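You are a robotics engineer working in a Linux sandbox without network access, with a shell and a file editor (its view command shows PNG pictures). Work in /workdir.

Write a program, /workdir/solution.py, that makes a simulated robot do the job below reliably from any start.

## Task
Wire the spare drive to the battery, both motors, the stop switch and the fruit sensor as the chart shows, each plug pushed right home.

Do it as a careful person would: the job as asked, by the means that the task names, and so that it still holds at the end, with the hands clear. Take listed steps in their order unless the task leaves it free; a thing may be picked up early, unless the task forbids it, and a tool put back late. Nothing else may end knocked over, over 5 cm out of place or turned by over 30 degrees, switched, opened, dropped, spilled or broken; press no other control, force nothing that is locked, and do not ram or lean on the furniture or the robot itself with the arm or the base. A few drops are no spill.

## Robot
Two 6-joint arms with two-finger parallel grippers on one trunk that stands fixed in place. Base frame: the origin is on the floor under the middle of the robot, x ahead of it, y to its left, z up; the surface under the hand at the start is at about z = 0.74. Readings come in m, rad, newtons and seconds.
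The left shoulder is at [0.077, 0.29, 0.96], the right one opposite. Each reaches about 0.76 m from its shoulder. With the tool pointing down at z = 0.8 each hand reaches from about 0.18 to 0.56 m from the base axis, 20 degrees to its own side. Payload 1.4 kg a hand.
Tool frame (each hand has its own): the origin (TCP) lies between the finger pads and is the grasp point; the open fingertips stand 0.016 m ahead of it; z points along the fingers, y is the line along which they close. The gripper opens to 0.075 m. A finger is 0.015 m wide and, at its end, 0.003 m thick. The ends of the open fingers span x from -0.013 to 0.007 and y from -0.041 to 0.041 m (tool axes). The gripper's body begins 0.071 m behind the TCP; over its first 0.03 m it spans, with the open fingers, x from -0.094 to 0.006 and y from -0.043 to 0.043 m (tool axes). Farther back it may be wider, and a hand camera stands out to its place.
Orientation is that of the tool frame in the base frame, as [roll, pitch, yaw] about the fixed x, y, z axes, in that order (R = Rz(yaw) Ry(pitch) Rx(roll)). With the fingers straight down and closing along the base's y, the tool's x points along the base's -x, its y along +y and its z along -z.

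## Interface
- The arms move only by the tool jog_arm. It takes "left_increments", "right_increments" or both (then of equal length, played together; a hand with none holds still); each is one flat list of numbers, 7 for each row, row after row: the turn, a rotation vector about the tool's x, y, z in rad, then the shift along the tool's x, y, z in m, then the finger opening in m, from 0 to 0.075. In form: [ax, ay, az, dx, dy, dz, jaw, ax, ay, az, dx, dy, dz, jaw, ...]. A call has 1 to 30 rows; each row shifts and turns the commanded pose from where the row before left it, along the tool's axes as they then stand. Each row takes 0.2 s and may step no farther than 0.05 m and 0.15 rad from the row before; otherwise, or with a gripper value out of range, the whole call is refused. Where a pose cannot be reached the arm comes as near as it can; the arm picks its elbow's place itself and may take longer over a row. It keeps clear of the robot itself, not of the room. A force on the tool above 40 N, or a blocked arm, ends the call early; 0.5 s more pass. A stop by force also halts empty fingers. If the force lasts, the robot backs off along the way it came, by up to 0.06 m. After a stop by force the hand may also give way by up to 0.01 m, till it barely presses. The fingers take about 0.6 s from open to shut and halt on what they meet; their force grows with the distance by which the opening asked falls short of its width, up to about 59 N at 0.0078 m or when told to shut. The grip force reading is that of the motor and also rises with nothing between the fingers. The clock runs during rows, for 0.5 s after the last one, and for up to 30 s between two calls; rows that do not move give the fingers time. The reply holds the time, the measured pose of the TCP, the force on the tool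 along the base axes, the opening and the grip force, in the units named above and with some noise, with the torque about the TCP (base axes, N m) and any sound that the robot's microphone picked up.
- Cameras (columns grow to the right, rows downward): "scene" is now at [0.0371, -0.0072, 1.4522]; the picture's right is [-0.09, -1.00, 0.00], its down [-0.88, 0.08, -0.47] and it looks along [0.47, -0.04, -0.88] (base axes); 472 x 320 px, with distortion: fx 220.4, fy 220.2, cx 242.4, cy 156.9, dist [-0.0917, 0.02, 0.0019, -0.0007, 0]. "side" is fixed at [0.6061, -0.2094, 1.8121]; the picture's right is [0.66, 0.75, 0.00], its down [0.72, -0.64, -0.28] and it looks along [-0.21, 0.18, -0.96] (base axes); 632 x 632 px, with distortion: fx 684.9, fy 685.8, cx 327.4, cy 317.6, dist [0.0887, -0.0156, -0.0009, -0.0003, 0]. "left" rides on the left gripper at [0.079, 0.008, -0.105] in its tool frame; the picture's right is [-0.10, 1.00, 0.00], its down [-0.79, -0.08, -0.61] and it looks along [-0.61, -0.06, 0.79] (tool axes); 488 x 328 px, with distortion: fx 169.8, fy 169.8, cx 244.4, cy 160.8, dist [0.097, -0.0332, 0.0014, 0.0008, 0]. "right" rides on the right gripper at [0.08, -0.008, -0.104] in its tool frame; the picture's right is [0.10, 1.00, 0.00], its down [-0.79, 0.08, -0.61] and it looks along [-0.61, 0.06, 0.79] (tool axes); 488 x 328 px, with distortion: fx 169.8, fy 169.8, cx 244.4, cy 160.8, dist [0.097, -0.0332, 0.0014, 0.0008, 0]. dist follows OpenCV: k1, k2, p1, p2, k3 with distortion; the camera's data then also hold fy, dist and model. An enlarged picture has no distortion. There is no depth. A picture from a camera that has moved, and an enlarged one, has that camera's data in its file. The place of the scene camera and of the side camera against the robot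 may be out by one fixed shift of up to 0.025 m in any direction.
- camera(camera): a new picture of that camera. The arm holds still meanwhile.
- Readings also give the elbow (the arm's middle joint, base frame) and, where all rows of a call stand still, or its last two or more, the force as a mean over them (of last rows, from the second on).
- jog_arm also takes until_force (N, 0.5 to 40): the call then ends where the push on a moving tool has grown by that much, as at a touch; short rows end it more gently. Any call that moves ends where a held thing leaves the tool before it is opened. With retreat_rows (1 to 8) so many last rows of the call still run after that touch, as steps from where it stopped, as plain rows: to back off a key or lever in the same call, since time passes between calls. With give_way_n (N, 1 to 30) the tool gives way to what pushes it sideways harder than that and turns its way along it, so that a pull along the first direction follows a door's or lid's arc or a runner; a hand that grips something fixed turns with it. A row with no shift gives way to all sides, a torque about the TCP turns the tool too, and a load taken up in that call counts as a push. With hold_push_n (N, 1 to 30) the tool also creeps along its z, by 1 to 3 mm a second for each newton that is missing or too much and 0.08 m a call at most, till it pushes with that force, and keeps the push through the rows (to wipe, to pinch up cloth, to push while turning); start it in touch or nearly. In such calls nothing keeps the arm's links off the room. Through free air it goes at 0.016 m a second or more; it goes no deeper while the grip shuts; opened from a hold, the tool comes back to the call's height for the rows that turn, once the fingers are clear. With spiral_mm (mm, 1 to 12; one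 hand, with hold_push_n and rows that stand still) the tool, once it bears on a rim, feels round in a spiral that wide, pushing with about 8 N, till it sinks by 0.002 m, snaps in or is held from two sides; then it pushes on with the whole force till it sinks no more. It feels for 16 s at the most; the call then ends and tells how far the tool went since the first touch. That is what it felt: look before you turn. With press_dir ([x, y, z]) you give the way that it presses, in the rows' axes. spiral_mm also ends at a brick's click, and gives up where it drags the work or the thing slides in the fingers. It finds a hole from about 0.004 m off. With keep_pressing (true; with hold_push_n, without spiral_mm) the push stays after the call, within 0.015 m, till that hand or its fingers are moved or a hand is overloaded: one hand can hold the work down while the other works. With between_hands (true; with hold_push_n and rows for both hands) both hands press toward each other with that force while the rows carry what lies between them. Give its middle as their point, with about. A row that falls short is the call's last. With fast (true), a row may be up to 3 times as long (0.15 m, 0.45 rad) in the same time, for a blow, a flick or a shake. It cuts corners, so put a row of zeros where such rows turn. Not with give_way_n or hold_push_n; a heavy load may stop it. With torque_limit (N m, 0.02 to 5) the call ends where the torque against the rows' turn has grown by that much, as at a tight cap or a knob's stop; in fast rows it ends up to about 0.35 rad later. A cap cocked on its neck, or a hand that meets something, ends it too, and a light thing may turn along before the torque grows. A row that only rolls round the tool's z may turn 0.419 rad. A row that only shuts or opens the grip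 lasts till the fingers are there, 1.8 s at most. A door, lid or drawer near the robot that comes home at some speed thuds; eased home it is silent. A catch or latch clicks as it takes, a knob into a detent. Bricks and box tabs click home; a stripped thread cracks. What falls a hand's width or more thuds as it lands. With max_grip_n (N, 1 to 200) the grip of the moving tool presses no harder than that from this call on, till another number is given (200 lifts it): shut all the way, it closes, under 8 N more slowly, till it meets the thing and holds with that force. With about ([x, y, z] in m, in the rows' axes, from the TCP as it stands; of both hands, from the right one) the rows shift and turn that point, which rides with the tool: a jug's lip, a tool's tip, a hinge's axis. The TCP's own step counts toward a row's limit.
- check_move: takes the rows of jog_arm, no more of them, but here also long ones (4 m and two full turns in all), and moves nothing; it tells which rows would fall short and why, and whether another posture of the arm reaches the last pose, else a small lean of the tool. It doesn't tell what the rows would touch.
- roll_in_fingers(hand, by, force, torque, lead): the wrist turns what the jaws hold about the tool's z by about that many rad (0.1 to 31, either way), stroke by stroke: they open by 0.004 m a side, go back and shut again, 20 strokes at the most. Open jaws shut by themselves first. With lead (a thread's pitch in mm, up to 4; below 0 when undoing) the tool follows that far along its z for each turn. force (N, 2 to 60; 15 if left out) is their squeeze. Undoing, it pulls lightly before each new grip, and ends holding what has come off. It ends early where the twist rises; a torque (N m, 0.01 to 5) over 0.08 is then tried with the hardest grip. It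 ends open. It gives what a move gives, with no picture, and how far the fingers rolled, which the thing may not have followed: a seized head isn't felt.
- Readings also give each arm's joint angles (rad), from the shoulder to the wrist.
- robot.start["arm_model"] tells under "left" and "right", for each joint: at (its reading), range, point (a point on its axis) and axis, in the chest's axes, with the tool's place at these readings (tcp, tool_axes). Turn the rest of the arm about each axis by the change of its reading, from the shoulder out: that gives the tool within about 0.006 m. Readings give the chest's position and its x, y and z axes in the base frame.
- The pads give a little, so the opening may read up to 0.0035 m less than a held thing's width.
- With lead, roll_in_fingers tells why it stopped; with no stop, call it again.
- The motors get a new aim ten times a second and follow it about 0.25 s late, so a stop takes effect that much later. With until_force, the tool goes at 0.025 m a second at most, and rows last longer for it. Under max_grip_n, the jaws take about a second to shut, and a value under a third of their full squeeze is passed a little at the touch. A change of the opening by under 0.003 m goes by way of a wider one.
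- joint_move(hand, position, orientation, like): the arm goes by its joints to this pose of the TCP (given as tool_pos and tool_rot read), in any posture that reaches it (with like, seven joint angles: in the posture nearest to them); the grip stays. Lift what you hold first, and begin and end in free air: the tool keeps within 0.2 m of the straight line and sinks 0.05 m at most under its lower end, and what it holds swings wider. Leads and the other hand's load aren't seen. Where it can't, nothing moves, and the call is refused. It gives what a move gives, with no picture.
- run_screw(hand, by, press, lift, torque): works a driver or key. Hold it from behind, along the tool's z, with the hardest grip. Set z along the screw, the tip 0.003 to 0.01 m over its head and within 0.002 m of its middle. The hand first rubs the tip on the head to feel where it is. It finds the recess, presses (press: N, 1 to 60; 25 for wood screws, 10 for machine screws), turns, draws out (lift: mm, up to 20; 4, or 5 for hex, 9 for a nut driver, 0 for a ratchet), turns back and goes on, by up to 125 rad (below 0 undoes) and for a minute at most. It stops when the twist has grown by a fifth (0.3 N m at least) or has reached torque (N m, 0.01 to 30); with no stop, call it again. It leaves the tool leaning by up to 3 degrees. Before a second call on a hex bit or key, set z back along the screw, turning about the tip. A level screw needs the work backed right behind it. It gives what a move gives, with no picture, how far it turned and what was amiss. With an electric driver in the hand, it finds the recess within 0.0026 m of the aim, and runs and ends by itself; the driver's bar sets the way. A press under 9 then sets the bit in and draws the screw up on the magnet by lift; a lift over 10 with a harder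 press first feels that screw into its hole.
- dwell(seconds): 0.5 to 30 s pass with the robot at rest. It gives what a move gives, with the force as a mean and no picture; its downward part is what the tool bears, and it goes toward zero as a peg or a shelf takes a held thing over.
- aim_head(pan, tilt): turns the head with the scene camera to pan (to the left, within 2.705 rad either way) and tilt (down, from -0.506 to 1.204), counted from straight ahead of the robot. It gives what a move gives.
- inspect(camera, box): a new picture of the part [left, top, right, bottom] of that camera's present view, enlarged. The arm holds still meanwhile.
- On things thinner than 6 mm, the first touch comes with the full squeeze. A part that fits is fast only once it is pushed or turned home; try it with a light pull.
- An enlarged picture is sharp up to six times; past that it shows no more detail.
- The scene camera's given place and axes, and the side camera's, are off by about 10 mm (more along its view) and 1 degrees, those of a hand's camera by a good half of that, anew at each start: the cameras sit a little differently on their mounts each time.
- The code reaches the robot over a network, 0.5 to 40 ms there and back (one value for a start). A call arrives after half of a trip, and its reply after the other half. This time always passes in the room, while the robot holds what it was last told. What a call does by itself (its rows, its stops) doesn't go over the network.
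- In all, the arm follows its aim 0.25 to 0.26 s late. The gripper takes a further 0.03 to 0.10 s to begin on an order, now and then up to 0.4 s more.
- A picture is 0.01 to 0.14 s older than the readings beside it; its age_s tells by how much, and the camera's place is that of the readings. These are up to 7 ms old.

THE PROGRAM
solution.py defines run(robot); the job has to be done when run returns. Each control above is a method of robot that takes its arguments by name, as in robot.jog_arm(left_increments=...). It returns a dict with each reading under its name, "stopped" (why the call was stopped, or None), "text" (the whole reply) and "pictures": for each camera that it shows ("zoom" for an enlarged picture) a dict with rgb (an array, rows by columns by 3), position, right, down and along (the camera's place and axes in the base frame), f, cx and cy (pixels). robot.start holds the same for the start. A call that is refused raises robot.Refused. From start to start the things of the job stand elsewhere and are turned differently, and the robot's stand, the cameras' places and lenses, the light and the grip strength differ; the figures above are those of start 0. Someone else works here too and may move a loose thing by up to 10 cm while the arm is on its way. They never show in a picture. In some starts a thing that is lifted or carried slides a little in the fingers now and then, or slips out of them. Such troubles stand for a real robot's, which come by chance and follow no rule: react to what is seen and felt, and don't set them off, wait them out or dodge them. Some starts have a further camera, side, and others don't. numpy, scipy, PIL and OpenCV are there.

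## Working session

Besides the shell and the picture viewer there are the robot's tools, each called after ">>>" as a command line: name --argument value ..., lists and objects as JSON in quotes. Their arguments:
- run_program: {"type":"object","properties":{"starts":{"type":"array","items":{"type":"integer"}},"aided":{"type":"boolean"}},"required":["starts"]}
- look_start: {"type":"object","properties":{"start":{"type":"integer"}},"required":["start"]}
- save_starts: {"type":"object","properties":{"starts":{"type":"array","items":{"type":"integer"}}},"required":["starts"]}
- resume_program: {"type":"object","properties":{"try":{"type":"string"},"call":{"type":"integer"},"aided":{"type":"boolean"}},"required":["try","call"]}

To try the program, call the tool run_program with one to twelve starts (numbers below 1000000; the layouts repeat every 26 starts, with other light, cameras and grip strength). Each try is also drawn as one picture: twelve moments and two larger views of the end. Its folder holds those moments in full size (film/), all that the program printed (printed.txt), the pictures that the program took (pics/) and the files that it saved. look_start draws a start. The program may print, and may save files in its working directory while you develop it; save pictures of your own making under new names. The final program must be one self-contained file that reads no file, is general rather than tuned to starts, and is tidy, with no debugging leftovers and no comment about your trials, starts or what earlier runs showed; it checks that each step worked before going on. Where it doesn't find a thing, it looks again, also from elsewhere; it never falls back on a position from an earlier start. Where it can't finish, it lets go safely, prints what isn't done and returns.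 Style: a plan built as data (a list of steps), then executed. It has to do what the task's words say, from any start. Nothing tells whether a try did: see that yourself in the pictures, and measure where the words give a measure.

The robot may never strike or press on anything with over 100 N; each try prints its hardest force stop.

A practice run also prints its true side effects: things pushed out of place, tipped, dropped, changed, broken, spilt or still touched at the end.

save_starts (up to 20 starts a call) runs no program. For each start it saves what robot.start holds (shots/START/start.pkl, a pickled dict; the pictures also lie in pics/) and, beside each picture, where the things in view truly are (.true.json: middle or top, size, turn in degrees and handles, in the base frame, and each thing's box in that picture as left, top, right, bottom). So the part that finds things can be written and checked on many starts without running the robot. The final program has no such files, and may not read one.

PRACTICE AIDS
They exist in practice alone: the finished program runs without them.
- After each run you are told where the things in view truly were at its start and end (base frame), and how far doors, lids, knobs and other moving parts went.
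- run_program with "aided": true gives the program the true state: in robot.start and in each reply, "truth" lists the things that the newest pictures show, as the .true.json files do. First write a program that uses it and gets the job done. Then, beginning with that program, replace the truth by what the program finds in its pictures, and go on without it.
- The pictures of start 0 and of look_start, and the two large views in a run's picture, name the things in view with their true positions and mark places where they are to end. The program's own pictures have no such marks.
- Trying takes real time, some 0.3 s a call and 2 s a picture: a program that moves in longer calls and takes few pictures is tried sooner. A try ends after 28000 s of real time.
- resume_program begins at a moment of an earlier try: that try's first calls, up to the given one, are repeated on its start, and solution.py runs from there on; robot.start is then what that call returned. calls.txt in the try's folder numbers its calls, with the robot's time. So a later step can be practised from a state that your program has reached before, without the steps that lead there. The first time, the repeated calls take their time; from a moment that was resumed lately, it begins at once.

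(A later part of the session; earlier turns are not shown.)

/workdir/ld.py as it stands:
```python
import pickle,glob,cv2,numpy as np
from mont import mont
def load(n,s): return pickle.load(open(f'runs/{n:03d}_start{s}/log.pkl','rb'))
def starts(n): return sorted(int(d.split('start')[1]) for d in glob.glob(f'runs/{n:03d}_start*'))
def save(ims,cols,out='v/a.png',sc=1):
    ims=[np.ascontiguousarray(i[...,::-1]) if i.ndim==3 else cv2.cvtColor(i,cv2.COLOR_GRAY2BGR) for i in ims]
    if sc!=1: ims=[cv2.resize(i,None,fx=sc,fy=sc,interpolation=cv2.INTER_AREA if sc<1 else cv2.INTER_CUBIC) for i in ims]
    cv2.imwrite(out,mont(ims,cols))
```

```bash
cd /workdir && cat src/f_survey.py src/g_plan.py
```

```text
# ---------------------------------------------------------------- the table from above

HEAD_AIMS = [(0.0, 1.05), (0.15, 1.1), (-0.15, 1.0)]
MAP_X = np.arange(TABLE_FRONT, 0.08, 0.001)
MAP_Y = np.arange(-TABLE_HALF_WIDTH, TABLE_HALF_WIDTH, 0.001)
MAP_SHAPE = len(MAP_X), len(MAP_Y)
STRIPS = np.array_split(MAP_Y, 4)
ALONG_PLUG = np.arange(-0.03, 0.0251, 0.002)
HOME_WITHIN = 0.002

# A loose plug; `covered` lists the places along it where another lead lies over it.
Plug = namedtuple("Plug", "colour pose covered")
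# The loose plugs, the gap before each plug in a socket, and for each lead a map of where it lies.
Survey = namedtuple("Survey", "loose gaps leads")
# The points of a cable from above, and at each the colour of the lead that lies over it, if any.
Course = namedtuple("Course", "points under")


def seated(socket, short=0.0):
    """The pose of a plug in this socket that is `short` of home."""
    return shift(*SOCKETS[socket].place) @ shift(-PLUG_HALF[0] - short)


def sight_gap(view, camera, colours, socket):
    """How far the plug in this socket is from home, or None if there is none in it."""
    guess = inv(camera) @ seated(socket, 0.002)
    doubt = np.array([0.25, 0.01, 0.01, 0.003, 0.0002, 0.0001])
    found = find_plug(view, colours, COLOUR_AT[socket], guess, doubt)
    if found is None:
        return None
    x, y, z = (inv(seated(socket)) @ camera @ found)[:3, 3]
    return -x if np.hypot(y, z) < 0.003 else None


def flatten(view, camera, maps, strip, height):
    """The colour maps of a strip of the table from straight above, for things at this height."""
    spots = np.stack(np.broadcast_arrays(MAP_X[:, None], strip[None], height), axis=-1)
    pixels = view.pixels(apply(inv(camera), spots))
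    shown = view.shows(pixels) & (abs(strip) < TABLE_HALF_WIDTH)
    return {name: sample(image, pixels) * shown for name, image in maps.items()}


def spot_plugs(view, camera, maps, strip):
    """The plugs on this strip of the table, each with how surely it is one."""
    wider = np.arange(strip[0] - 0.02, strip[-1] + 0.02, 0.001)
    flat = flatten(view, camera, maps, wider, PLUG_HALF[2])
    headings = [turn(z=angle) for angle in np.linspace(0, 2 * np.pi, 36, endpoint=False)]
    doubt = np.array([0.2, 0.1, 0.15, 0.004, 0.002, 0.0015])
    boot = np.outer(np.arange(-0.023, -0.016, 0.002), [1, 0, 0])
    top = np.interp(ALONG_PLUG, [-0.025, -0.017, -0.015, 0.015, 0.017], [3, 6, 9, 9, 3]) * 1e-3
    ridge = np.column_stack([ALONG_PLUG, 0 * top, top])

    def at(image, plugs, points):
        return sample(image, view.pixels(np.array([apply(plug, points) for plug in plugs])))

    found = []
    for colour in LEAD_COLOURS:
        others = other_leads(maps, colour)
        cover = cv2.GaussianBlur(flat[colour], (0, 0), 6)
        peaks = (cover > 0.4) & (cover == cv2.dilate(cover, np.ones((15, 15))))
        for row, column in sorted(zip(*np.nonzero(peaks)), key=lambda peak: -cover[peak])[:5]:
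            spot = inv(camera) @ shift(MAP_X[row], wider[column], PLUG_HALF[2])
            trials = [spot @ heading @ shift(along)
                      for heading in headings for along in (-0.006, 0, 0.006)]
            fits = sum(at(image, trials, points).mean(axis=1) for image, points in [
                (maps["black"], boot), (maps[colour] + others / 2, boot - [0.011, 0, 0]),
                (2 * maps[colour] + others, corners(0, [0.011, 0.004, 0.004]))])
            plug, score = search_plug(view, maps, colour, trials[np.argmax(fits)], doubt)
            if score > 0.35:
                pin = (ALONG_PLUG > PLUG_HALF[0]) * at(maps["white"], [plug], ridge)[0]
                covered = ALONG_PLUG[at(others, [plug], ridge)[0] - pin > 0.7]
                found.append((score, Plug(colour, camera @ plug, covered)))
    return found


def likeliest(found, gaps):
    """The surest of these finds, so that no lead has more than two plugs."""
    loose = []
    for _, plug in sorted(found, key=lambda entry: -entry[0]):
        same = [other.pose[:3, 3] for other in loose if other.colour == plug.colour]
        count = len(same) + sum(COLOUR_AT[socket] == plug.colour for socket in gaps)
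        if count < 2 and all(norm(place - plug.pose[:3, 3]) > 0.015 for place in same):
            loose.append(plug)
    return loose


def trace(leads, colour, first, last):
    """A cable's course between two places, as the cheapest way over the maps of the leads."""
    shares = np.array([cv2.blur(leads[name], (2, 2))[::2, ::2] for name in LEAD_COLOURS])
    own = shares[LEAD_COLOURS.index(colour)]
    costs = 1 + 2 * (1 - own) + 15 * np.maximum(1 - shares.sum(axis=0), 0)
    cells = np.arange(own.size).reshape(own.shape)
    sources = np.tile(cells[:-1, 1:-1].ravel(), 4)
    steps = np.repeat([(0, 1), (1, -1), (1, 0), (1, 1)], len(sources) // 4, axis=0)
    targets = sources + steps @ [own.shape[1], 1]
    weights = (costs.flat[sources] + costs.flat[targets]) * norm(steps, axis=1)
    places = np.array(list(product(MAP_X[::2], MAP_Y[::2])))
    start, end = [np.argmin(norm(places[sources] - place[:2], axis=1)) for place in (first, last)]
    graph = coo_matrix((weights, (sources, targets)), shape=(own.size, own.size))
    before = dijkstra(graph, directed=False, indices=sources[end], return_predecessors=True)[1]
    path = [sources[start]]
    while before[path[-1]] >= 0:
        path.append(before[path[-1]])
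    along = shares.reshape(len(shares), -1)[:, path]
    hidden = (own.flat[path] < 0.15) & (along.max(axis=0) > 0.6)
    return Course(places[path], np.where(hidden, np.array(LEAD_COLOURS)[along.argmax(axis=0)], ""))


class Overview:
    """The head's camera, placed in the bench frame by the row of units."""

    def __init__(self, robot):
        self.camera = Camera(robot, "scene")
        for pan, tilt in HEAD_AIMS:
            robot.aim_head(pan=pan, tilt=tilt)
            whole = self.camera.look()
            guess = shift(-0.53, 0, -TABLE_Z) @ whole.told_pose
            self.place = match_colours(whole, guess, np.array([5, 5, 20, 40, 70, 10]) * 1e-3)
            views = [self.look(corners((0, y, 0.04), [0, 0.16, 0.04])) for y in (0.26, 0, -0.28)]
            self.place, sockets = locate_camera(views, self.place, guess, spread(0.03, 1), SOCKETS,
                                                WIDE_SEARCH)
            if len(sockets) >= 7:
                self.bench = shift(*(whole.told_pose @ inv(self.place))[:2, 3], TABLE_Z)
                self.colours = Colours(whole, self.place)
                return
        raise Setback("the row of units is not in sight")

    def look(self, points):
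        return self.camera.look(apply(inv(self.place), points))

    def gap_at(self, socket, view):
        """The gap before the plug in this socket; looks closer unless it is plainly home."""
        short = sight_gap(view, self.place, self.colours, socket)
        if short is None or short > HOME_WITHIN / 2:
            view = self.look(apply(seated(socket), corners(0, 0.03)))
            short = sight_gap(view, self.place, self.colours, socket)
        return short

    def survey(self, filled):
        """Looks at the sockets that should be `filled`, and at everything on the table."""
        views = [self.look(corners((MAP_X.mean(), strip.mean(), 0.01), [0.175, 0.18, 0.01]))
                 for strip in STRIPS]
        ends = [strip[-1] for strip in STRIPS]
        gaps = {socket: self.gap_at(socket, views[np.searchsorted(ends, SOCKETS[socket].place[1])])
                for socket in sorted(filled)}
        gaps = {socket: short for socket, short in gaps.items() if short is not None}
        found, flats = [], []
        for view, strip in zip(views, STRIPS):
            mask_standing(view, self.place, gaps)
            maps = self.colours.maps(view.rgb)
            found += spot_plugs(view, self.place, maps, strip)
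            maps["white"] *= self.colours.outshines_table(view.rgb)
            flats.append(flatten(view, self.place, maps, strip, 0.003))
        leads = {name: np.clip(3 * np.hstack([flat[name] for flat in flats]) - 0.7, 0, 1)
                 for name in LEAD_COLOURS}
        return Survey(likeliest(found, gaps), gaps, leads)


def mask_standing(view, camera, gaps):
    """Hides the units and the plugs in their sockets."""
    boxes = [corners((low + high) / 2, (high - low) / 2) for low, high in zip(BOX_LOW, BOX_HIGH)]
    for points in boxes + [apply(seated(*entry), corners(0, PLUG_HALF)) for entry in gaps.items()]:
        view.mask_out(apply(inv(camera), points), 0.001)

# ---------------------------------------------------------------- choosing grasps and places

PUSH_LEAN = np.radians(40)  # a plug gripped with this lean can be pushed into any socket
GRIP_AHEAD = 0.009  # how far a gripped plug's middle is ahead of the tool's
HOVER = 0.07
ARM_SPAN = 0.68
MOST_RELAYS = 3  # how often a lead is lifted off others

# Where a plug may be laid down: x, y, heading.
SPOT_X, SPOT_Y = np.arange(-0.2, -0.075, 0.01), np.arange(-0.52, 0.53, 0.02)
SPOTS = np.reshape(np.meshgrid(SPOT_X, SPOT_Y, np.radians(np.arange(-90, 91, 15))), (3, -1))

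# A finger in sections from its tip up: z, x of its front edge, thickness.
FINGER_SECTIONS = np.array([(16, -6, 3), (1, -19, 5), (-20, -35, 11), (-34, -51, 17),
                            (-44, -70, 22), (-52, -94, 29), (-71, -94, 30)]) * 1e-3
FINGER_SKIN = np.array([
    (x, y, z) for z in np.arange(0.016, -0.072, -0.006)
    for front, thickness in [[np.interp(-z, -FINGER_SECTIONS[:, 0], FINGER_SECTIONS[:, k])
                              for k in (1, 2)]]
    for x in np.linspace(front, 0.007, 2 + int(-front / 0.012)) for y in (0, thickness)])
BODY_SKIN = np.array([
    *product(np.linspace(-0.094, 0.006, 7), (-0.045, 0, 0.045), (-0.071, -0.086, -0.101)),
    *product((0.02, 0.04, 0.062, 0.08, 0.098), (-0.022, 0, 0.022), (-0.088, -0.105, -0.122))])

# A way to grip: the tool in the plug's frame, the opening, the part of the plug that the fingers
# need free, and whether the plug can be inserted like that.
Grasp = namedtuple("Grasp", "cost tool opening span inserts")
# What a hand is to do with a plug. `spot` is where to lay it down, if only for want of better.
Move = namedtuple("Move", "cost action hand plug grasp socket spot hoist", defaults=[None] * 3)
# Where a lead is lifted until it hangs free of all others, and where its lower plug is landed.
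Hoist = namedtuple("Hoist", "foot landing")


def list_grasps():
    """From the plain grasp to those that are skewed, tipped sideways or off the plug's middle."""
    grasps = []
    for skew, roll, lean, along in product((0, -15, 15, -30, 30), (0, -12, 12, -24, 24),
                                           (40, 25, 10, 0), (0, 0.012)):
        cost = abs(skew) / 20 + abs(roll) / 10 + (40 - lean) / 15 + 100 * along
        skew, roll, lean = np.radians([skew, roll, lean])
        opening = max(0.025 if roll else 0.028, 0.022 / np.cos(skew) + 0.018 * abs(np.tan(skew)))
        behind = GRIP_AHEAD * np.sin(lean) / np.sin(PUSH_LEAN)
        tool = turn(z=skew) @ turn(x=roll) @ hand_pose((-behind, 0, 0), 0, lean)
        tips = apply(tool, np.concatenate(on_fingers(FINGER_SKIN, opening)))
        lowest = 0.001 if roll else 0.0045
        tool = shift(along, 0, lowest - PLUG_HALF[2] - tips[:, 2].min()) @ tool
        span = (along - 0.009 - 0.008 * np.tan(lean), along + 0.008)
        grasps.append(Grasp(cost, tool, opening, span, along == 0 and lean == PUSH_LEAN))
    return sorted(grasps, key=lambda grasp: grasp.cost)


GRASPS = list_grasps()
PLAIN = GRASPS[0]


def level(plug):
    """The plug's pose less its roll."""
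    x, y, z = plug[:3, 0]
    return shift(*plug[:3, 3]) @ turn(z=np.arctan2(y, x)) @ turn(y=-np.arcsin(z))


def squared(grasp):
    """The tool in the plug's frame once the closing fingers have turned the plug square."""
    square = Rotation.align_vectors([[0, 1, 0]], [grasp.tool[:3, 1]])[0].as_matrix()
    along = shift(np.mean(grasp.span))
    tool = along @ pose(square) @ inv(along) @ grasp.tool
    return shift(y=-tool[1, 3]) @ tool


def grasp_pose(plug, grasp):
    """The tool's pose for this grasp, with the fingertips kept off the table."""
    tool = level(plug) @ grasp.tool
    tips = apply(tool, np.concatenate(on_fingers(FINGER_SKIN[:4], grasp.opening)))
    return shift(z=max(0, 0.001 - tips[:, 2].min())) @ tool


def raised(tool, height):
    """The tool drawn up between its fingers, so that they pass nothing beside them."""
    across = tool[:3, 1]
    return shift(*height * unit_length([0, 0, 1] - across[2] * across)) @ tool


def clearance(tool, opening, plugs):
    """How near the gripper comes to the units and to the plugs at these poses."""
    points = apply(tool, np.concatenate(on_fingers(FINGER_SKIN, opening) + [BODY_SKIN]))
    outside = [np.maximum(BOX_LOW[:, None] - points, points - BOX_HIGH[:, None])]
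    outside += [abs(apply(inv(plug), points)[None] + [0.003, 0, 0]) - PLUG_HALF - [0.007, 0, 0]
                for plug in plugs]
    return norm(np.maximum(np.concatenate(outside), 0), axis=-1).min()


def place_of(plug):
    return plug.pose[:3, 3]


def obstacles(survey, but):
    return ([plug.pose for plug in survey.loose if plug is not but]
            + [seated(*entry) for entry in survey.gaps.items()])


def cheapest(moves):
    return min(filter(None, moves), key=lambda move: move.cost, default=None)


class Planner:
    """Chooses the next move on the table as a survey shows it.

    A lead's first plug is brought to its socket by way of a hoist, so that the lead comes to lie
    on top of all others, with its second plug on the bare table toward the end of the row.
    """

    def __init__(self, hands, survey, done, failed):
        self.hands, self.survey, self.done, self.failed = hands, survey, done, failed
        self.anchored = {COLOUR_AT[socket] for socket in survey.gaps}

    def loose(self, colour):
        return [plug for plug in self.survey.loose if plug.colour == colour]

    def owner(self, colour):
        """The hand on the side of the unit that this lead goes to."""
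        unit = CHART[LEAD_COLOURS.index(colour)][2]
        return self.hands[int(SOCKETS[unit].place[1] < 0)]

    def servers(self, socket):
        """The hands that can push a plug into this socket, the nearer one first."""
        hands = [hand for hand in self.hands if
                 all(hand.reaches(seated(socket, short) @ PLAIN.tool) for short in (-0.01, 0.04))]
        return sorted(hands, key=lambda hand: hand.stretch(SOCKETS[socket].place))

    def room(self, colours, places):
        """How far these places are from the leads of these colours."""
        taken = sum((self.survey.leads[colour] for colour in colours), np.zeros(MAP_SHAPE)) > 0.5
        distances = cv2.distanceTransform((~taken).astype(np.uint8), cv2.DIST_L2, 3)
        return 0.001 * sample(distances, 1000 * (places[..., 1::-1] - [MAP_Y[0], MAP_X[0]]))

    def course(self, plug):
        """The cable's course from this plug to the lead's other loose one, if that is in sight."""
        ends = [other for other in self.loose(plug.colour) if other is not plug] or [plug]
        return trace(self.survey.leads, plug.colour, place_of(plug), place_of(ends[0]))

    def topmost(self, colour):
        """The loose lead that has to be lifted first for this one to come free."""
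        pile = [colour]
        for lead in pile:
            under = [name for plug in self.loose(lead)[:1] for name in self.course(plug).under]
            above = [name for name in LEAD_COLOURS
                     if under.count(name) >= 3 and name not in {*pile, *self.anchored}
                     and sum(move.plug.colour == name for move in self.done) < MOST_RELAYS]
            pile += sorted(above, key=under.count)[-1:]
        return pile[-1]

    def foot(self, plug):
        """Where to hoist a lead: it is peeled off the table up to where another lies over it."""
        points, under = self.course(plug)
        free = np.sum(np.cumsum(under != "") < 2)
        return np.array([-0.125, points[-1 if free == len(points) else max(0, free - 50), 1], 0])

    def grasp(self, hand, plug, to_insert=False):
        """The plainest grasp of this plug that the hand reaches without touching anything else."""
        if hand.stretch(place_of(plug)) > ARM_SPAN:
            return None
        plugs = [other for other in obstacles(self.survey, plug)
                 if norm(other[:3, 3] - place_of(plug)) < 0.22]
        failed = [move.grasp for move in self.failed
                  if move.hand is hand and norm(place_of(move.plug) - place_of(plug)) < 0.01]
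        for grasp in GRASPS:
            covered = (grasp.span[0] < plug.covered) & (plug.covered < grasp.span[1])
            if (covered.any() or to_insert and not grasp.inserts
                    or any(grasp is other for other in failed)):
                continue
            tool = grasp_pose(plug.pose, grasp)
            if (all(clearance(raised(tool, height), grasp.opening, plugs) > 0.0025
                    for height in (0, 0.015, 0.03, 0.05, HOVER))
                    and hand.reaches(tool) and hand.reaches(raised(tool, HOVER))):
                return grasp
        return None

    def spot(self, move, takers, near, far_end):
        """A bare place `near` another to which the move can bring its plug for one of `takers`."""
        hand, plug = move.hand, move.plug
        x, y, heading = SPOTS
        places = np.column_stack([x, y, 0 * x + PLUG_HALF[2]])
        ways = np.column_stack([np.cos(heading), np.sin(heading), 0 * x])
        axes = places + np.multiply.outer([-0.025, -0.01, 0.005, 0.018], ways)
        free = self.room(set(LEAD_COLOURS) - {plug.colour}, axes).min(axis=0)
        costs = norm((places - near) * [10, 4, 0], axis=1) + 60 * np.maximum(0.022 - free, 0)
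        costs += 10 * np.maximum(TABLE_FRONT + 0.06 - (x - 0.08 * ways[:, 0]), 0)
        costs -= 0.4 * (unit_length(places - far_end) * ways).sum(axis=1)
        if plug.colour in self.anchored:
            costs[norm(places - 0.06 * ways - far_end, axis=1) > CABLE_LENGTH - 0.08] = np.inf
            costs[norm(places - place_of(plug), axis=1) < 0.04] = np.inf
        plugs = obstacles(self.survey, plug)
        for index in np.argsort(costs)[:np.isfinite(costs).sum()]:
            spot = shift(*places[index]) @ turn(z=heading[index])
            able = [taker for taker in takers if taker.stretch(places[index]) < ARM_SPAN]
            if (able and hand.stretch(places[index]) < ARM_SPAN
                    and clearance(spot @ PLAIN.tool, 0.04, plugs) > 0.008
                    and clearance(spot @ squared(move.grasp), 0.03, plugs) > 0.005
                    and hand.reaches(spot @ squared(move.grasp))
                    and any(all(taker.reaches(spot @ turn(z=skew) @ PLAIN.tool)
                                for skew in (-0.15, 0.15)) for taker in able)):
                return spot
        return None

    def lane(self, move, held_y, way):
        """Where a hoisted lead is best laid: the place of the held plug, about at `held_y`, and
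        that of the hanging one, which lies toward greater y if `way` is 1."""
        held = np.array(list(product(SPOT_X, held_y + np.arange(-0.06, 0.07, 0.02), SPOT_X)))
        hanging = np.column_stack([held[:, 2], held[:, 1] + way * LEAD_LENGTH])
        lines = np.linspace(held[:, :2], hanging, 48, axis=1)
        others = set(LEAD_COLOURS) - {move.plug.colour}
        crowding = np.maximum(0.03 - self.room(others - self.anchored, lines), 0)
        costs = 300 * crowding.mean(axis=1) + abs(held[:, 1] - held_y)
        costs += 30 * np.maximum(0.03 - self.room(others, lines[:, [0, -1]]), 0).sum(axis=1)
        costs += 20 * np.maximum(abs(lines[:, [0, -1], 0] + 0.135) - 0.04, 0).sum(axis=1)
        costs += 100 * np.maximum(abs(lines[..., 1]).max(axis=1) - SPOT_Y[-1], 0)
        costs += [100 * max(move.hand.stretch([*place, 0]) - HOIST_SPAN, 0) for place in hanging]
        return np.c_[lines[np.argmin(costs), [0, -1]], np.zeros(2)]

    def landing(self, move):
        """A bare place for a hoisted lead's lower plug, out along the row from its socket."""
        hand = move.hand
        aim = [-0.125, SOCKETS[move.socket].place[1] + 0.41 * hand.sign, 0]
        places = np.array([place for place in product(SPOT_X, SPOT_Y, [0])
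                           if hand.stretch(place) < HOIST_SPAN])
        free = self.room(set(LEAD_COLOURS) - {move.plug.colour}, places[None])[0]
        return places[np.argmin(norm(places - aim, axis=1) + 4 * np.maximum(0.04 - free, 0))]

    def grips(self, colour):
        """The moves that take up this lead to lay it down, the easiest first."""
        moves = [Move(grasp.cost + 6 * (hand is not self.owner(colour)), "lay_down", hand, plug,
                      grasp) for hand in self.hands for plug in self.loose(colour)
                 for grasp in [self.grasp(hand, plug)] if grasp]
        return sorted(moves, key=lambda move: move.cost)

    def relaying(self, colour):
        """The move that lays a whole lead anew, with a plug where its own hand can take it."""
        owner = self.owner(colour)
        for move in self.grips(colour):
            held_y = 0.48 * owner.sign if move.hand is owner else -owner.bench[1, 3] / 2
            near, landing = self.lane(move, held_y, -owner.sign)
            spot = self.spot(move, [owner], near, landing)
            if spot is not None:
                return move._replace(spot=spot, hoist=Hoist(self.foot(move.plug), landing))
        return None

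    def insertion(self, hands, colour, socket):
        """The easiest move by which one of these hands inserts a loose plug of this lead."""
        return cheapest(Move(grasp.cost + rank, "insert", hand, plug, grasp, socket)
                        for rank, hand in enumerate(hands) for plug in self.loose(colour)
                        for grasp in [self.grasp(hand, plug, to_insert=True)] if grasp)

    def uncovering(self, colour):
        top = self.topmost(colour)
        return None if top == colour else self.relaying(top)

    def fetching(self, colour, port, unit):
        """The next move that brings a plug of this lead beyond its unit, where no loop will lie."""
        owner = self.owner(colour)
        if colour in self.anchored or any(
                owner.sign * (place_of(plug) - SOCKETS[unit].place)[1] > 0
                and self.grasp(owner, plug) for plug in self.loose(colour)):
            return None
        return self.uncovering(colour) or self.relaying(colour)

    def first_plug(self, colour, port, unit):
        owner = self.owner(colour)
        move = self.insertion([owner], colour, port if owner in self.servers(port) else unit)
        if move is None:
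            return self.relaying(colour)
        landing = self.landing(move)
        spot = self.spot(move, [owner], [-0.125, SOCKETS[move.socket].place[1], 0], landing)
        return move._replace(spot=spot, hoist=Hoist(self.foot(move.plug), landing))

    def second_plug(self, colour, filled, socket):
        takers, anchor = self.servers(socket), seated(filled, 0.025)[:3, 3]
        near = [-0.125, SOCKETS[socket].place[1], 0]
        move = self.insertion(takers, colour, socket)
        if move:
            return move._replace(spot=self.spot(move, takers, near, anchor))
        for move in self.grips(colour):
            spot = self.spot(move, takers, near, anchor)
            if spot is not None:
                return move._replace(spot=spot)
        return None

    def wiring(self, colour, port, unit):
        """The next move for a line of the chart, or None if it is wired or no move is possible."""
        gaps = self.survey.gaps
        for socket in port, unit:
            if gaps.get(socket, 0) > HOME_WITHIN:
                plug = Plug(colour, seated(socket, gaps[socket]), np.zeros(0))
                return cheapest(Move(0, "press_home", hand, plug, PLAIN, socket)
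                                for hand in self.servers(socket))
        if colour not in self.anchored:
            return self.uncovering(colour) or self.first_plug(colour, port, unit)
        filled, socket = (port, unit) if port in gaps else (unit, port)
        return None if socket in gaps else self.second_plug(colour, filled, socket)
```

```bash
cd /workdir && cat src/h_work.py devrun.py lg.sh mk.sh
```

```text
# ---------------------------------------------------------------- handling plugs

CARRY_HEIGHT = 0.075
PIN_LENGTH = PIN_TIP - PLUG_HALF[0]
ENTERING_FORCES = (3, 5, 7, 8, 8)
SEATING_FORCES = (14, 18, 23)


def grip_width(roll):
    """The opening read with a plug that stands in the fingers rolled by so much."""
    return 0.0145 * (abs(np.cos(roll)) + abs(np.sin(roll))) + 0.0006


class Worker:
    """Carries out one move. `held` is the plug's pose in the tool's frame."""

    def __init__(self, move, free_sockets):
        self.move, self.hand, self.free_sockets = move, move.hand, free_sockets
        self.colour = move.plug.colour
        self.held = None

    def take(self):
        """Comes down on the plug, looking at it anew on the way, and grips it."""
        hand, plug, grasp = self.hand, self.move.plug.pose, self.move.grasp
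        hand.jaw = grasp.opening
        hand.come_to(raised(grasp_pose(plug, grasp), HOVER))
        doubt = np.array([0.2, 0.1, 0.12, 0.007, 0.007, 0.003])
        for height, within in ((0.03, 0.004), (0.016, 0.002), (0, 0.0015)):
            plug = hand.sight_plug(self.colour, plug, doubt)
            if plug is None:
                raise Setback(f"the {self.colour} plug is not where it was seen")
            doubt = np.array([0.1, 0.05, 0.05, 0.003, 0.002, 0.002])
            hand.settle(raised(grasp_pose(plug, grasp), height), within)
        hand.grip(0)
        roll = (gap(hand.tool @ inv(squared(grasp)), plug)[0] + np.pi / 4) % (np.pi / 2) - np.pi / 4
        width = hand.read("grip_width")
        if not 0.013 < width < grip_width(abs(roll) + 0.05) + 0.0015:
            raise Setback(f"the fingers did not shut on the {self.colour} plug alone")
        self.held = inv(squared(grasp)) @ turn(x=roll if width > grip_width(0.1) else 0)

    def check_hold(self, doubt=spread(0.05, 0.003)):
        """Sees how the plug sits in the fingers now."""
        hand = self.hand
        for scale in (1, 3) if hand.read("grip_width") > 0.012 else ():
            plug = hand.sight_plug(self.colour, hand.tool @ self.held, scale * doubt)
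            if plug is not None:
                self.held = inv(hand.tool) @ plug
                return
        raise Setback(f"the {self.colour} plug is not properly in the fingers")

    def tool_for(self, plug):
        """The tool's pose, with its fingers side by side, that puts the plug in line with this."""
        axis = self.held[:3, 0]
        up = unit_length(np.cross(axis, [0, 1, 0]))
        return plug @ inv(pose(np.column_stack([axis, np.cross(up, axis), up]), self.held[:3, 3]))

    def carry(self, goal):
        """Draws the plug out from under what lies on it, lifts it and brings it to this pose."""
        hand, path = self.hand, []
        plug = level(hand.tool @ self.held)
        if (self.move.plug.covered > 0).any():
            path.append(shift(*-0.03 * plug[:3, 0]) @ raised(hand.tool, 0.003))
        path.append(raised(path[-1] if path else hand.tool, 0.02))
        x, y, _ = apply(path[-1] @ self.held, [-0.025, 0, 0])
        lifted = pose(plug[:3, :3], (min(x, CLEAR_OF_ROW), y, CARRY_HEIGHT))
        path.append(self.tool_for(lifted))
        if self.move.hoist:
            foot, landing = map(self.aloft, self.move.hoist)
            hand.move(*path, foot, landing, rest=10)
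            path = [shift(z=LEAD_LENGTH + 0.02 - HOIST_HEIGHT) @ landing]
        hand.move(*path, self.tool_for(goal))

    def aloft(self, place):
        """The tool's pose at which the lead hangs free over this place."""
        tool = self.hand.aloft(place)
        return shift(*(tool[:3, 3] - apply(tool @ self.held, [-0.06, 0, 0]))[:2]) @ tool

    def set_down(self, spot):
        self.hand.move(self.tool_for(pose(spot[:3, :3], (*spot[:2, 3], CARRY_HEIGHT))))
        self.hand.settle(self.tool_for(shift(z=0.002) @ spot), 0.003)
        self.let_go()

    def let_go(self):
        hand = self.hand
        hand.relax()
        hand.grip(max(hand.jaw, PLAIN.opening, hand.read("grip_width") + 0.01 * (hand.jaw == 0)))
        self.held = None
        hand.move(raised(hand.tool, 0.03))

    def give_up(self):
        """Lets go of the plug safely: in its socket, at its spot, or else on the table below."""
        hand = self.hand
        hand.relax()
        if self.held is not None and hand.read("grip_width") > 0.012 and not self.is_in():
            plug = level(hand.tool @ self.held)
            x, y, _ = plug[:3, 3]
            below = pose(plug[:3, :3], (min(x, CLEAR_OF_ROW), y, PLUG_HALF[2]))
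            for spot in (self.move.spot, below)[self.move.spot is None:]:
                with suppress(Setback):
                    hand.relax()
                    hand.move(shift(min(0, CLEAR_OF_ROW - x)) @ hand.tool)
                    return self.set_down(spot)
        self.let_go()

    def pin(self):
        """How deep the pin's tip is in the socket, and how far from its middle in y and z."""
        tip = apply(self.hand.tool @ self.held, [PIN_TIP, 0, 0]) - SOCKETS[self.move.socket].place
        return tip[0], tip[1:]

    def is_in(self):
        return self.move.socket is not None and self.pin()[0] > PIN_LENGTH / 2

    def at_depth(self, depth):
        return self.tool_for(seated(self.move.socket, PIN_LENGTH - depth))

    def face_socket(self, doubt, reaches):
        """Makes sure where the hand is before the socket."""
        views = self.hand.look_at_row()
        self.hand.drift = np.eye(4)
        self.hand.take_bearings(views, self.free_sockets, doubt, reaches)

    def sight_pin(self):
        self.hand.take_bearings([self.hand.look()], self.free_sockets, spread(0.008, 0.002))
        return self.pin()

    def push(self, depth, force, **options):
        """Draws the pin to this depth and adds a force to it, given in the bench's axes."""
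        hand = self.hand
        angles = hand.solve(self.at_depth(depth), hand.angles)[0]
        hand.press(angles, apply(self.held, [PIN_TIP, 0, 0]), force @ hand.tool[:3, :3], **options)

    def creep_up(self):
        """Brings the pin up to the socket in short steps, so that no joint has to turn back."""
        for depth in (-0.018, -0.012, -0.007):
            self.hand.move(self.at_depth(depth))
        self.check_hold()
        depth, aside = self.sight_pin()
        for _ in range(10):
            ahead = min(depth + 0.003, 0.002) if norm(aside) < 0.002 else min(depth, -0.001)
            self.hand.move(self.at_depth(ahead))
            depth, aside = self.pin()
            if depth > 0.0005 and norm(aside) < 0.0025:
                return

    def enter(self):
        """Presses the pin lightly into the socket's mouth; tells whether it has gone in."""
        depth, aside = self.sight_pin()
        for force in ENTERING_FORCES:
            if norm(aside) > 0.0045:
                break
            inward = -0.6 * aside / max(norm(aside), 0.0015)
            self.push(max(depth, 0) + 0.003, force * np.r_[1, inward])
            depth, aside = self.sight_pin()
            if depth > 0.0028 and norm(aside) < 0.001 or depth > 0.004 and norm(aside) < 0.0025:
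                return True
        return False

    def seat(self):
        """Pushes the plug home, harder each time until it snaps in or is seen to be there."""
        way = [float(part) for part in self.held[:3, 0]]
        for force in SEATING_FORCES:
            with suppress(Setback):
                self.push(PIN_LENGTH, np.array([11, 0, 0]), rest=8, hold_push_n=force,
                          press_dir=way, keep_pressing=True)
            if "snap" in self.hand.reply["text"]:
                return True
            self.hand.relax()
            self.check_hold()
            if self.sight_pin()[0] > PIN_LENGTH - 0.001:
                break
        return self.is_in()

    def insert(self):
        hand, socket = self.hand, self.move.socket
        self.carry(shift(CLEAR_OF_ROW, SOCKETS[socket].place[1], CARRY_HEIGHT))
        self.check_hold(np.array([0.12, 0.12, 0.05, 0.004, 0.002, 0.003]))
        home = self.at_depth(PIN_LENGTH)
        if clearance(home, 0.016, []) < 0.001 or not hand.reaches(home):
            raise Setback(f"the {self.colour} plug sits askew in the fingers")
        for search in [(spread(0.02, 0.005), NEAR_SEARCH), (spread(0.03, 0.01), WIDE_SEARCH)] * 2:
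            hand.move(self.at_depth(-0.025))
            self.face_socket(*search)
            self.creep_up()
            if self.enter() and self.seat():
                return self.let_go()
            hand.relax()
        raise Setback(f"the {self.colour} plug does not enter the {socket}")

    def press_home(self):
        self.check_hold()
        self.face_socket(spread(0.02, 0.005), NEAR_SEARCH)
        self.seat()
        self.let_go()

    def lay_down(self):
        self.carry(shift(z=CARRY_HEIGHT - PLUG_HALF[2]) @ self.move.spot)
        self.set_down(self.move.spot)


# ---------------------------------------------------------------- the job

MOVES_PER_LEAD = 10


class Job:
    """The steps of the plan. `tried` holds the sockets that a plug has been brought to."""

    def __init__(self, robot):
        self.robot = robot
        self.hands = [Hand(robot, "left"), Hand(robot, "right")]
        self.overview, self.survey = None, None
        self.tried, self.done, self.failed = set(), [], []

    def find_bench(self):
        for hand in self.hands:
            hand.move(hand.waypoint(GATE), hand.waypoint(PARKING))
        self.overview = Overview(self.robot)

    def calibrate(self):
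        for hand in self.hands:
            hand.calibrate(self.overview.bench)
            hand.park()

    def planner(self):
        self.survey = self.survey or self.overview.survey(self.tried)
        return Planner(self.hands, self.survey, self.done, self.failed)

    def work_on(self, next_move, line):
        for _ in range(MOVES_PER_LEAD):
            move = next_move(self.planner(), *line)
            if move is None:
                return
            self.perform(move)

    def fetch(self, *line):
        self.work_on(Planner.fetching, line)

    def wire(self, *line):
        self.work_on(Planner.wiring, line)

    def perform(self, move):
        """Carries out a move and parks the hand."""
        worker = Worker(move, set(SOCKETS) - set(self.survey.gaps))
        self.survey = None
        if move.action == "insert":
            self.tried.add(move.socket)
        try:
            worker.take()
            getattr(worker, move.action)()
            self.done.append(move)
        except Setback as setback:
            print(f"Trying again: {setback}.")
            self.failed.append(move)
            with suppress(Setback):
                worker.give_up()
        for _ in range(3):
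            with suppress(Setback):
                return move.hand.park()
        raise Setback(f"the {move.hand.side} hand cannot get clear of the table")

    def report(self):
        gaps = self.planner().survey.gaps
        undone = [socket for socket in SOCKETS if gaps.get(socket, 1) > HOME_WITHIN]
        print(f"Not done: no plug is home in the {', '.join(undone)}." if undone else
              "All ten plugs are home.")


PLAN = [("find_bench",), ("calibrate",),
        *[("wire", *line) for line in CHART[:2]],
        *[("fetch", *line) for line in CHART[3:]],
        *[("wire", *line) for line in CHART[2:] + CHART],
        ("report",)]


def run(robot):
    job = Job(robot)
    try:
        for name, *arguments in PLAN:
            getattr(job, name)(*arguments)
    except Setback as setback:
        print(f"Not done: the wiring is unfinished, as {setback}.")

# ======== dev logging
import pickle,time,traceback,builtins
np.set_printoptions(precision=4, suppress=True, linewidth=170)
LOG=[];TXT=[];T0=time.process_time();CUR={}
def say(*a): TXT.append(' '.join(str(x) for x in a))
def print(*a): say('PRINT',*a);CUR.setdefault('p',[]).append(' '.join(str(x) for x in a)[:70])
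def six(P): g=gap(np.eye(4),P);return np.r_[np.degrees(g[:3]),g[3:]*1e3].round(1)
def pk(v): return dict(jpg=cv2.imencode('.jpg',v.rgb.astype(np.uint8)[...,::-1],[1,97,cv2.IMWRITE_JPEG_SAMPLING_FACTOR,cv2.IMWRITE_JPEG_SAMPLING_FACTOR_444])[1],f=v.f,centre=v.centre,blind=cv2.imencode('.png',v.blind)[1])
def wrap(owner,name,after=None,before=None):
    f=owner[name] if isinstance(owner,dict) else getattr(owner,name)
    def g(*a,**k):
        if before: before(*a,**k)
        r=f(*a,**k)
        if after: after(r,*a,**k)
        return r
    if isinstance(owner,dict): owner[name]=g
    else: setattr(owner,name,g)
GL=globals()
def _sp(r,*a): CUR['score']=r[1]
def _fp(r,*a): CUR['share']=r[1];CUR['fit']=r[0]
wrap(GL,'search_plug',_sp);wrap(GL,'fit_plug',_fp)
def _find(r,view,colours,colour,guess,doubt):
    LOG.append(dict(k='plug',n=len(TXT),colour=colour,guess=guess,doubt=doubt,found=r,fit=CUR.get('fit'),score=CUR['score'],share=CUR.get('share'),tint=colours.tint,**pk(view)))
    if r is None or CUR['score']<.75 or CUR['share']<.7: say('    weak find',len(LOG)-1,colour,'%.2f %.2f'%(CUR['score'],CUR.get('share',0)),r is not None)
wrap(GL,'find_plug',_find)
def _loc(r,views,camera,prior,doubt,names,reaches):
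    CUR['ns']=len(r[1])
    if CUR.get('rows'): LOG.append(dict(k='row',n=len(TXT),views=[pk(v) for v in views],guess=prior,doubt=doubt,names=set(names),found=r[0],sockets=r[1]))
wrap(GL,'locate_camera',_loc)
def _cal(r,h,b):
    say('cal',h.side,len(h.fixes),np.degrees(h.errors[:9]).round(1),(h.errors[9:12]*1e3).round(1),h.errors[12:]);CUR['rows']=h.side=='right'
wrap(Hand,'calibrate',_cal)
def _take(h,reply):
    CUR['t']=reply.get('time_s',0)
    for l in reply.get('text','').split('\n'):
        if any(w in l for w in('sound','heard','click','thud','stopped')): say('   TEXT',l)
wrap(Arm,'take_in',before=_take)
def _sur(r,ov,filled):
    say('survey t=%.0f cpu=%.0f'%(CUR['t'],time.process_time()-T0),[round(float(v)*1e3,1) for v in r.gaps.values()],set(filled)-set(r.gaps) or '',len(r.loose),'MISSING' if len(r.loose)+len(r.gaps)<10 else '')
    LOG.append(dict(k='survey',n=len(TXT),loose=[tuple(p) for p in r.loose],gaps=r.gaps,place=ov.place,tint=ov.colours.tint,views=CUR.pop('tiles'),leads={k:cv2.imencode('.png',(v*255).astype(np.uint8))[1] for k,v in r.leads.items()}))
wrap(Overview,'survey',_sur)
wrap(GL,'spot_plugs',before=lambda view,camera,maps,strip:CUR.setdefault('tiles',[]).append(pk(view)))
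def _perf(job,m):
    LOG.append(dict(k='hands',bench=job.hands[0].rough_bench,errors=[h.errors for h in job.hands]))
    say('MOVE call',CUR.get('calls'),m.action,m.hand.side,m.plug.colour,six(m.plug.pose).round().astype(int),'cov',(m.plug.covered*1e3).round().astype(int),'grasp %.1f'%m.grasp.cost,'->',m.socket,None if m.spot is None else six(m.spot)[2:5].round().astype(int),m.hoist and (np.array(m.hoist)[:,:2].ravel()*1e3).round().astype(int));CUR['moves']=CUR.get('moves','')+(m.plug.colour[0].upper() if m.action=='insert' else m.plug.colour[0])
wrap(Job,'perform',before=_perf)
wrap(Hand,'sight_plug',lambda r,h,c,g,d:CUR.get('taking') and r is not None and say('   plug',six(r),'tool z %.1f'%(h.tool[2,3]*1e3)))
wrap(Worker,'take',lambda r,w,*a:(CUR.update(taking=0),say('   gripped',w.hand.read('grip_width'),six(w.hand.tool)[3:])),lambda *a:CUR.update(taking=1))
def _pin(w): d,a=w.pin();return (np.r_[d,a]*1e3).round(1)
wrap(Worker,'sight_pin',lambda r,w:say('   pin',CUR['pre'],'->',_pin(w),'F',w.hand.read('ft_force'),CUR['ns']),lambda w:CUR.update(pre=_pin(w)))
wrap(Worker,'face_socket',lambda r,w,*a:say('   pin face',CUR['pre'],'->',_pin(w),CUR['ns']),lambda w,*a:CUR.update(pre=_pin(w)))
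wrap(Worker,'check_hold',lambda r,w,*a:say('   pin held',six(w.held@PLAIN.tool)))
wrap(Worker,'creep_up',lambda r,w:say('   pin creep',CUR.pop('steps')),lambda w:CUR.update(steps=[],w=w))
wrap(Hand,'move',lambda r,h,*a,**k:'steps' in CUR and CUR['steps'].append(_pin(CUR['w']).tolist()))
wrap(Worker,'push',before=lambda w,d,f,**k:say('   push',f.round(1),k.get('hold_push_n','')))
wrap(Worker,'enter',lambda r,w:r or say('   NO ENTRY'))
wrap(Worker,'let_go',before=lambda w:CUR.update(taking=0))
wrap(Worker,'give_up',before=lambda w:CUR.pop('steps',0))
wrap(Arm,'relax',lambda r,h:norm(h.read('ft_force'))>4 and say('   relaxed',h.read('ft_force')))
PLAYS=[]
def _play(h,commands,rest,**k): PLAYS.append([len(TXT),CUR.get('calls'),h.side,h.motors.copy(),h.lead.copy(),np.array(commands),k])
def _played(h,reply): PLAYS and PLAYS[-1].append((reply[h.side+'_joint angles'],reply[h.side+'_ft_force'],reply[h.side+'_moment'],reply[h.side+'_grip_width'],reply.get('text','')[:200] if 'short' in reply.get('text','') else ''))
wrap(Arm,'play',before=_play);wrap(Arm,'take_in',before=_played)
wrap(Hand,'grip',lambda r,h,o:o==0 and say('   width',h.read('grip_width')))
def _aloft(r,h,*a,**k):
    if k.get('rest')==10:
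        say('   aloft F',h.read('ft_force'))
        if SNAP: LOG.append(dict(k='snap',n=len(TXT),jpg=cv2.imencode('.jpg',h.robot.camera(camera='scene')['pictures']['scene']['rgb'][...,::-1])[1]))
SNAP=1
wrap(Hand,'move',_aloft)
def _limit(job,m):
    if CUR.get('calls',0)>950: raise Setback('dev limit')
wrap(Job,'perform',before=_limit)
_run=run
class Counted:
    def __init__(s,r): s.r=r
    def __getattr__(s,n):
        f=getattr(s.r,n)
        if not callable(f) or n=='Refused': return f
        def g(**k): CUR['calls']=CUR.get('calls',0)+1;return f(**k)
        return g
def run(robot):
    try: _run(Counted(robot))
    except Exception: say(traceback.format_exc());builtins.print(traceback.format_exc()[-600:])
    LOG.append(dict(k='plays',plays=PLAYS));LOG.append(dict(k='start',start={k:v for k,v in robot.start.items() if k!='pictures'}))
    pickle.dump(LOG,open('log.pkl','wb'));open('log.txt','w').write('\n'.join('%d %s'%x for x in enumerate(TXT)))
    builtins.print('moves',CUR.get('moves'),'cpu %.0f'%(time.process_time()-T0),'calls',CUR.get('calls'),[p.replace('Trying again: the ','')[:45] for p in CUR.get('p',[])][-7:])
#!/bin/bash
grep -v "  pin\|  push\|relaxed\|weak find\|   plug \|gripped\|   width\|heard: snap" runs/$(printf %03d $1)_start$2/log.txt | sed 's/Trying again: //;s/(the readings are.*//;s/  */ /g' | cut -c1-150 | sed -n "${3:-1,100}p"
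#!/bin/bash
cat src/[a-h]_*.py devrun.py $1 > solution.py
```

```bash
cd /workdir && for s in 1 3 5 6; do echo == $s; grep -n "held back\|stopped\|40 N" runs/022_start$s/log.txt | cut -c1-200; done; cat dev.py | head -60
```

```text
== 1
40:39    TEXT stopped in row 5 (left hand): the arm was blocked; the commanded pose is now the measured one
41:40 PRINT Trying again: stopped in row 5 (left hand): the arm was blocked; the commanded pose is now the measured one.
94:93    TEXT stopped in row 5 (left hand): the arm was blocked; the commanded pose is now the measured one
95:94 PRINT Trying again: stopped in row 5 (left hand): the arm was blocked; the commanded pose is now the measured one.
291:290    TEXT stopped in row 3 (left hand): the force on the tool passed its limit at 40 N (the readings are from after the stop); the commanded pose is now the measured one
292:291 PRINT Trying again: stopped in row 3 (left hand): the force on the tool passed its limit at 40 N (the readings are from after the stop); the commanded pose is now the measured one.
== 3
227:226 PRINT Trying again: the right arm is held back.
258:257    TEXT stopped in row 5 (right hand): the arm was blocked; the commanded pose is now the measured one
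259:258 PRINT Trying again: stopped in row 5 (right hand): the arm was blocked; the commanded pose is now the measured one.
393:392    TEXT stopped in row 5 (right hand): the arm was blocked; the commanded pose is now the measured one
394:393 PRINT Trying again: stopped in row 5 (right hand): the arm was blocked; the commanded pose is now the measured one.
442:441    TEXT stopped in row 5 (right hand): the arm was blocked; the commanded pose is now the measured one
443:442 PRINT Trying again: stopped in row 5 (right hand): the arm was blocked; the commanded pose is now the measured one.
476:475    TEXT stopped in row 5 (right hand): the arm was blocked; the commanded pose is now the measured one
477:476 PRINT Trying again: stopped in row 5 (right hand): the arm was blocked; the commanded pose is now the measured one.
527:526    TEXT stopped in row 5 (right hand): the arm was blocked; the commanded pose is now the measured one
528:527 PRINT Trying again: stopped in row 5 (right hand): the arm was blocked; the commanded pose is now the measured one.
== 5
48:47 PRINT Trying again: the left arm is held back.
106:105 PRINT Trying again: the left arm is held back.
252:251    TEXT stopped in row 1 (right hand): the force on the tool passed its limit at 40 N (the readings are from after the stop); the commanded pose is now the measured one
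253:252 PRINT Trying again: stopped in row 1 (right hand): the force on the tool passed its limit at 40 N (the readings are from after the stop); the commanded pose is now the measured one.
== 6
import glob,pickle,time
exec(''.join(open(f).read() for f in sorted(glob.glob('/workdir/src/[a-h]_*.py'))))
from ld import *
np.set_printoptions(precision=4, suppress=True, linewidth=170)
def mkview(p):
    p=dict(p)
    if 'dist' in p:
        K=np.array([[p['f'],0,p['cx']],[0,p['fy'],p['cy']],[0,0,1]]);K2=K.copy();K2[1,1]=K[0,0]
        v0=cv2.undistort(np.full(p['rgb'].shape[:2],255,np.uint8),K,np.array(p['dist']),None,K2)
        p['rgb']=cv2.undistort(p['rgb'],K,np.array(p['dist']),None,K2)
        v=View(p);v.blind[cv2.erode(v0,np.ones((9,9)))<255]=1;return v
    return View(p)
def toolpose(st,side): return pose(Rotation.from_euler('xyz',st[side+'_tool_rot']).as_matrix(),st[side+'_tool_pos'])
def maskfingers(v,jaw,mount):
    parts=[[(x,s*(jaw/2+y),z) for x,y,z in [(.007,0,.016),(-.005,0,.016),(.007,.003,.016),(.008,.008,-.01),(.008,0,-.07),(-.07,0,-.06),(.008,.032,-.065),(-.07,.032,-.065)]] for s in(1,-1)]
    parts.append([(x,y,z) for x in(-.09,.008) for y in(-.07,.07) for z in(-.06,-.12)])
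    for p in parts: v.mask_out(apply(inv(mount),p),0.02)
def drawrow(v,T):
    im=v.rgb.astype(np.uint8).copy();im[v.blind>0]//=2
    for p in v.pixels(apply(inv(T),sight_outlines(v,T,.002).points)): cv2.circle(im,tuple(int(round(a)) for a in p),0,(255,0,255),-1)
    for s in SOCKETS.values():
        p=v.pixels(apply(inv(T),s.place));cv2.circle(im,tuple(int(round(a)) for a in p),1,(0,255,0),-1)
    return im
def rdeg(A,B): return np.degrees(Rotation.from_matrix(A[:3,:3]@B[:3,:3].T).as_rotvec()).round(1)
def ev(e):
    v=View.__new__(View);v.rgb=cv2.imdecode(e['jpg'],1)[...,::-1].astype(np.float32);v.f=e['f'];v.centre=e['centre'];v.blind=cv2.imdecode(e['blind'],0);return v
def drawplug(v,P,im=None,col=(255,0,255),k=2):
    if im is None: im=cv2.resize(v.rgb.astype(np.uint8),None,fx=k,fy=k,interpolation=cv2.INTER_CUBIC)
    for part in plug_outlines(inv(P)[:3,3]):
        for p in v.pixels(apply(P,part[0])): cv2.circle(im,tuple(int(round((a+.5)*k-.5)) for a in p),1,col,-1)
    return im
def crop(im,v,P,k=2,r=150):
    c=(v.pixels(P[:3,3])*k).astype(int);im=np.pad(im,((r,r),(r,r),(0,0)));c=np.clip(c,0,np.array(im.shape[1::-1])-2*r)
    return im[c[1]:c[1]+2*r,c[0]:c[0]+2*r]
def six(P): g=gap(np.eye(4),P);return np.r_[np.degrees(g[:3]),g[3:]*1e3].round(1)
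def topview(e,k=1.3,label=True):
    X=np.arange(0.06,-0.28,-0.001/k);Y=np.arange(0.6,-0.6,-0.001/k);im=np.zeros((len(X),len(Y),3),np.uint8)
    vs=[ev(v) for v in e['views']]
    for v,cols in zip(vs[::-1],np.array_split(np.arange(len(Y)),len(vs))):
        P=np.stack(np.broadcast_arrays(X[:,None],Y[cols][None],0.008),-1);im[:,cols]=sample(v.rgb,v.pixels(apply(inv(e['place']),P)))
    px=lambda p:(int((0.6-p[1])*1000*k),int((0.06-p[0])*1000*k))
    for c,P,cov in e['loose']:
        q=apply(P,[(.015,.011,0),(.028,0,0),(.015,-.011,0),(-.015,-.011,0),(-.015,.011,0)]);cv2.polylines(im,[np.array([px(p) for p in q])],True,(255,0,255),1)
    if label: cv2.putText(im,str(e["n"]),(5,20),0,.7,(255,255,255),2)
    return im
def mkcolours(tint):
    class V:
        rgb=np.ones((4,4,3),np.float32)*np.array(tint*TABLE_RGB,np.float32)
        def pixels(s,p): return p[...,:2]*0+1
        def shows(s,p): return np.ones(p.shape[:-1],bool)
    return Colours(V(),np.eye(4))
def resurvey(e,C):
    found=[]
    for v,strip in zip(e['views'],STRIPS):
        v=ev(v);found+=spot_plugs(v,e['place'],C.maps(v.rgb),strip)
    return found
def getleads(e): return {k:(cv2.imdecode(v,0)/255).astype(np.float32) for k,v in e['leads'].items()}
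def mksurvey(e): return Survey([Plug(*p) for p in e['loose']],e['gaps'],getleads(e))
```

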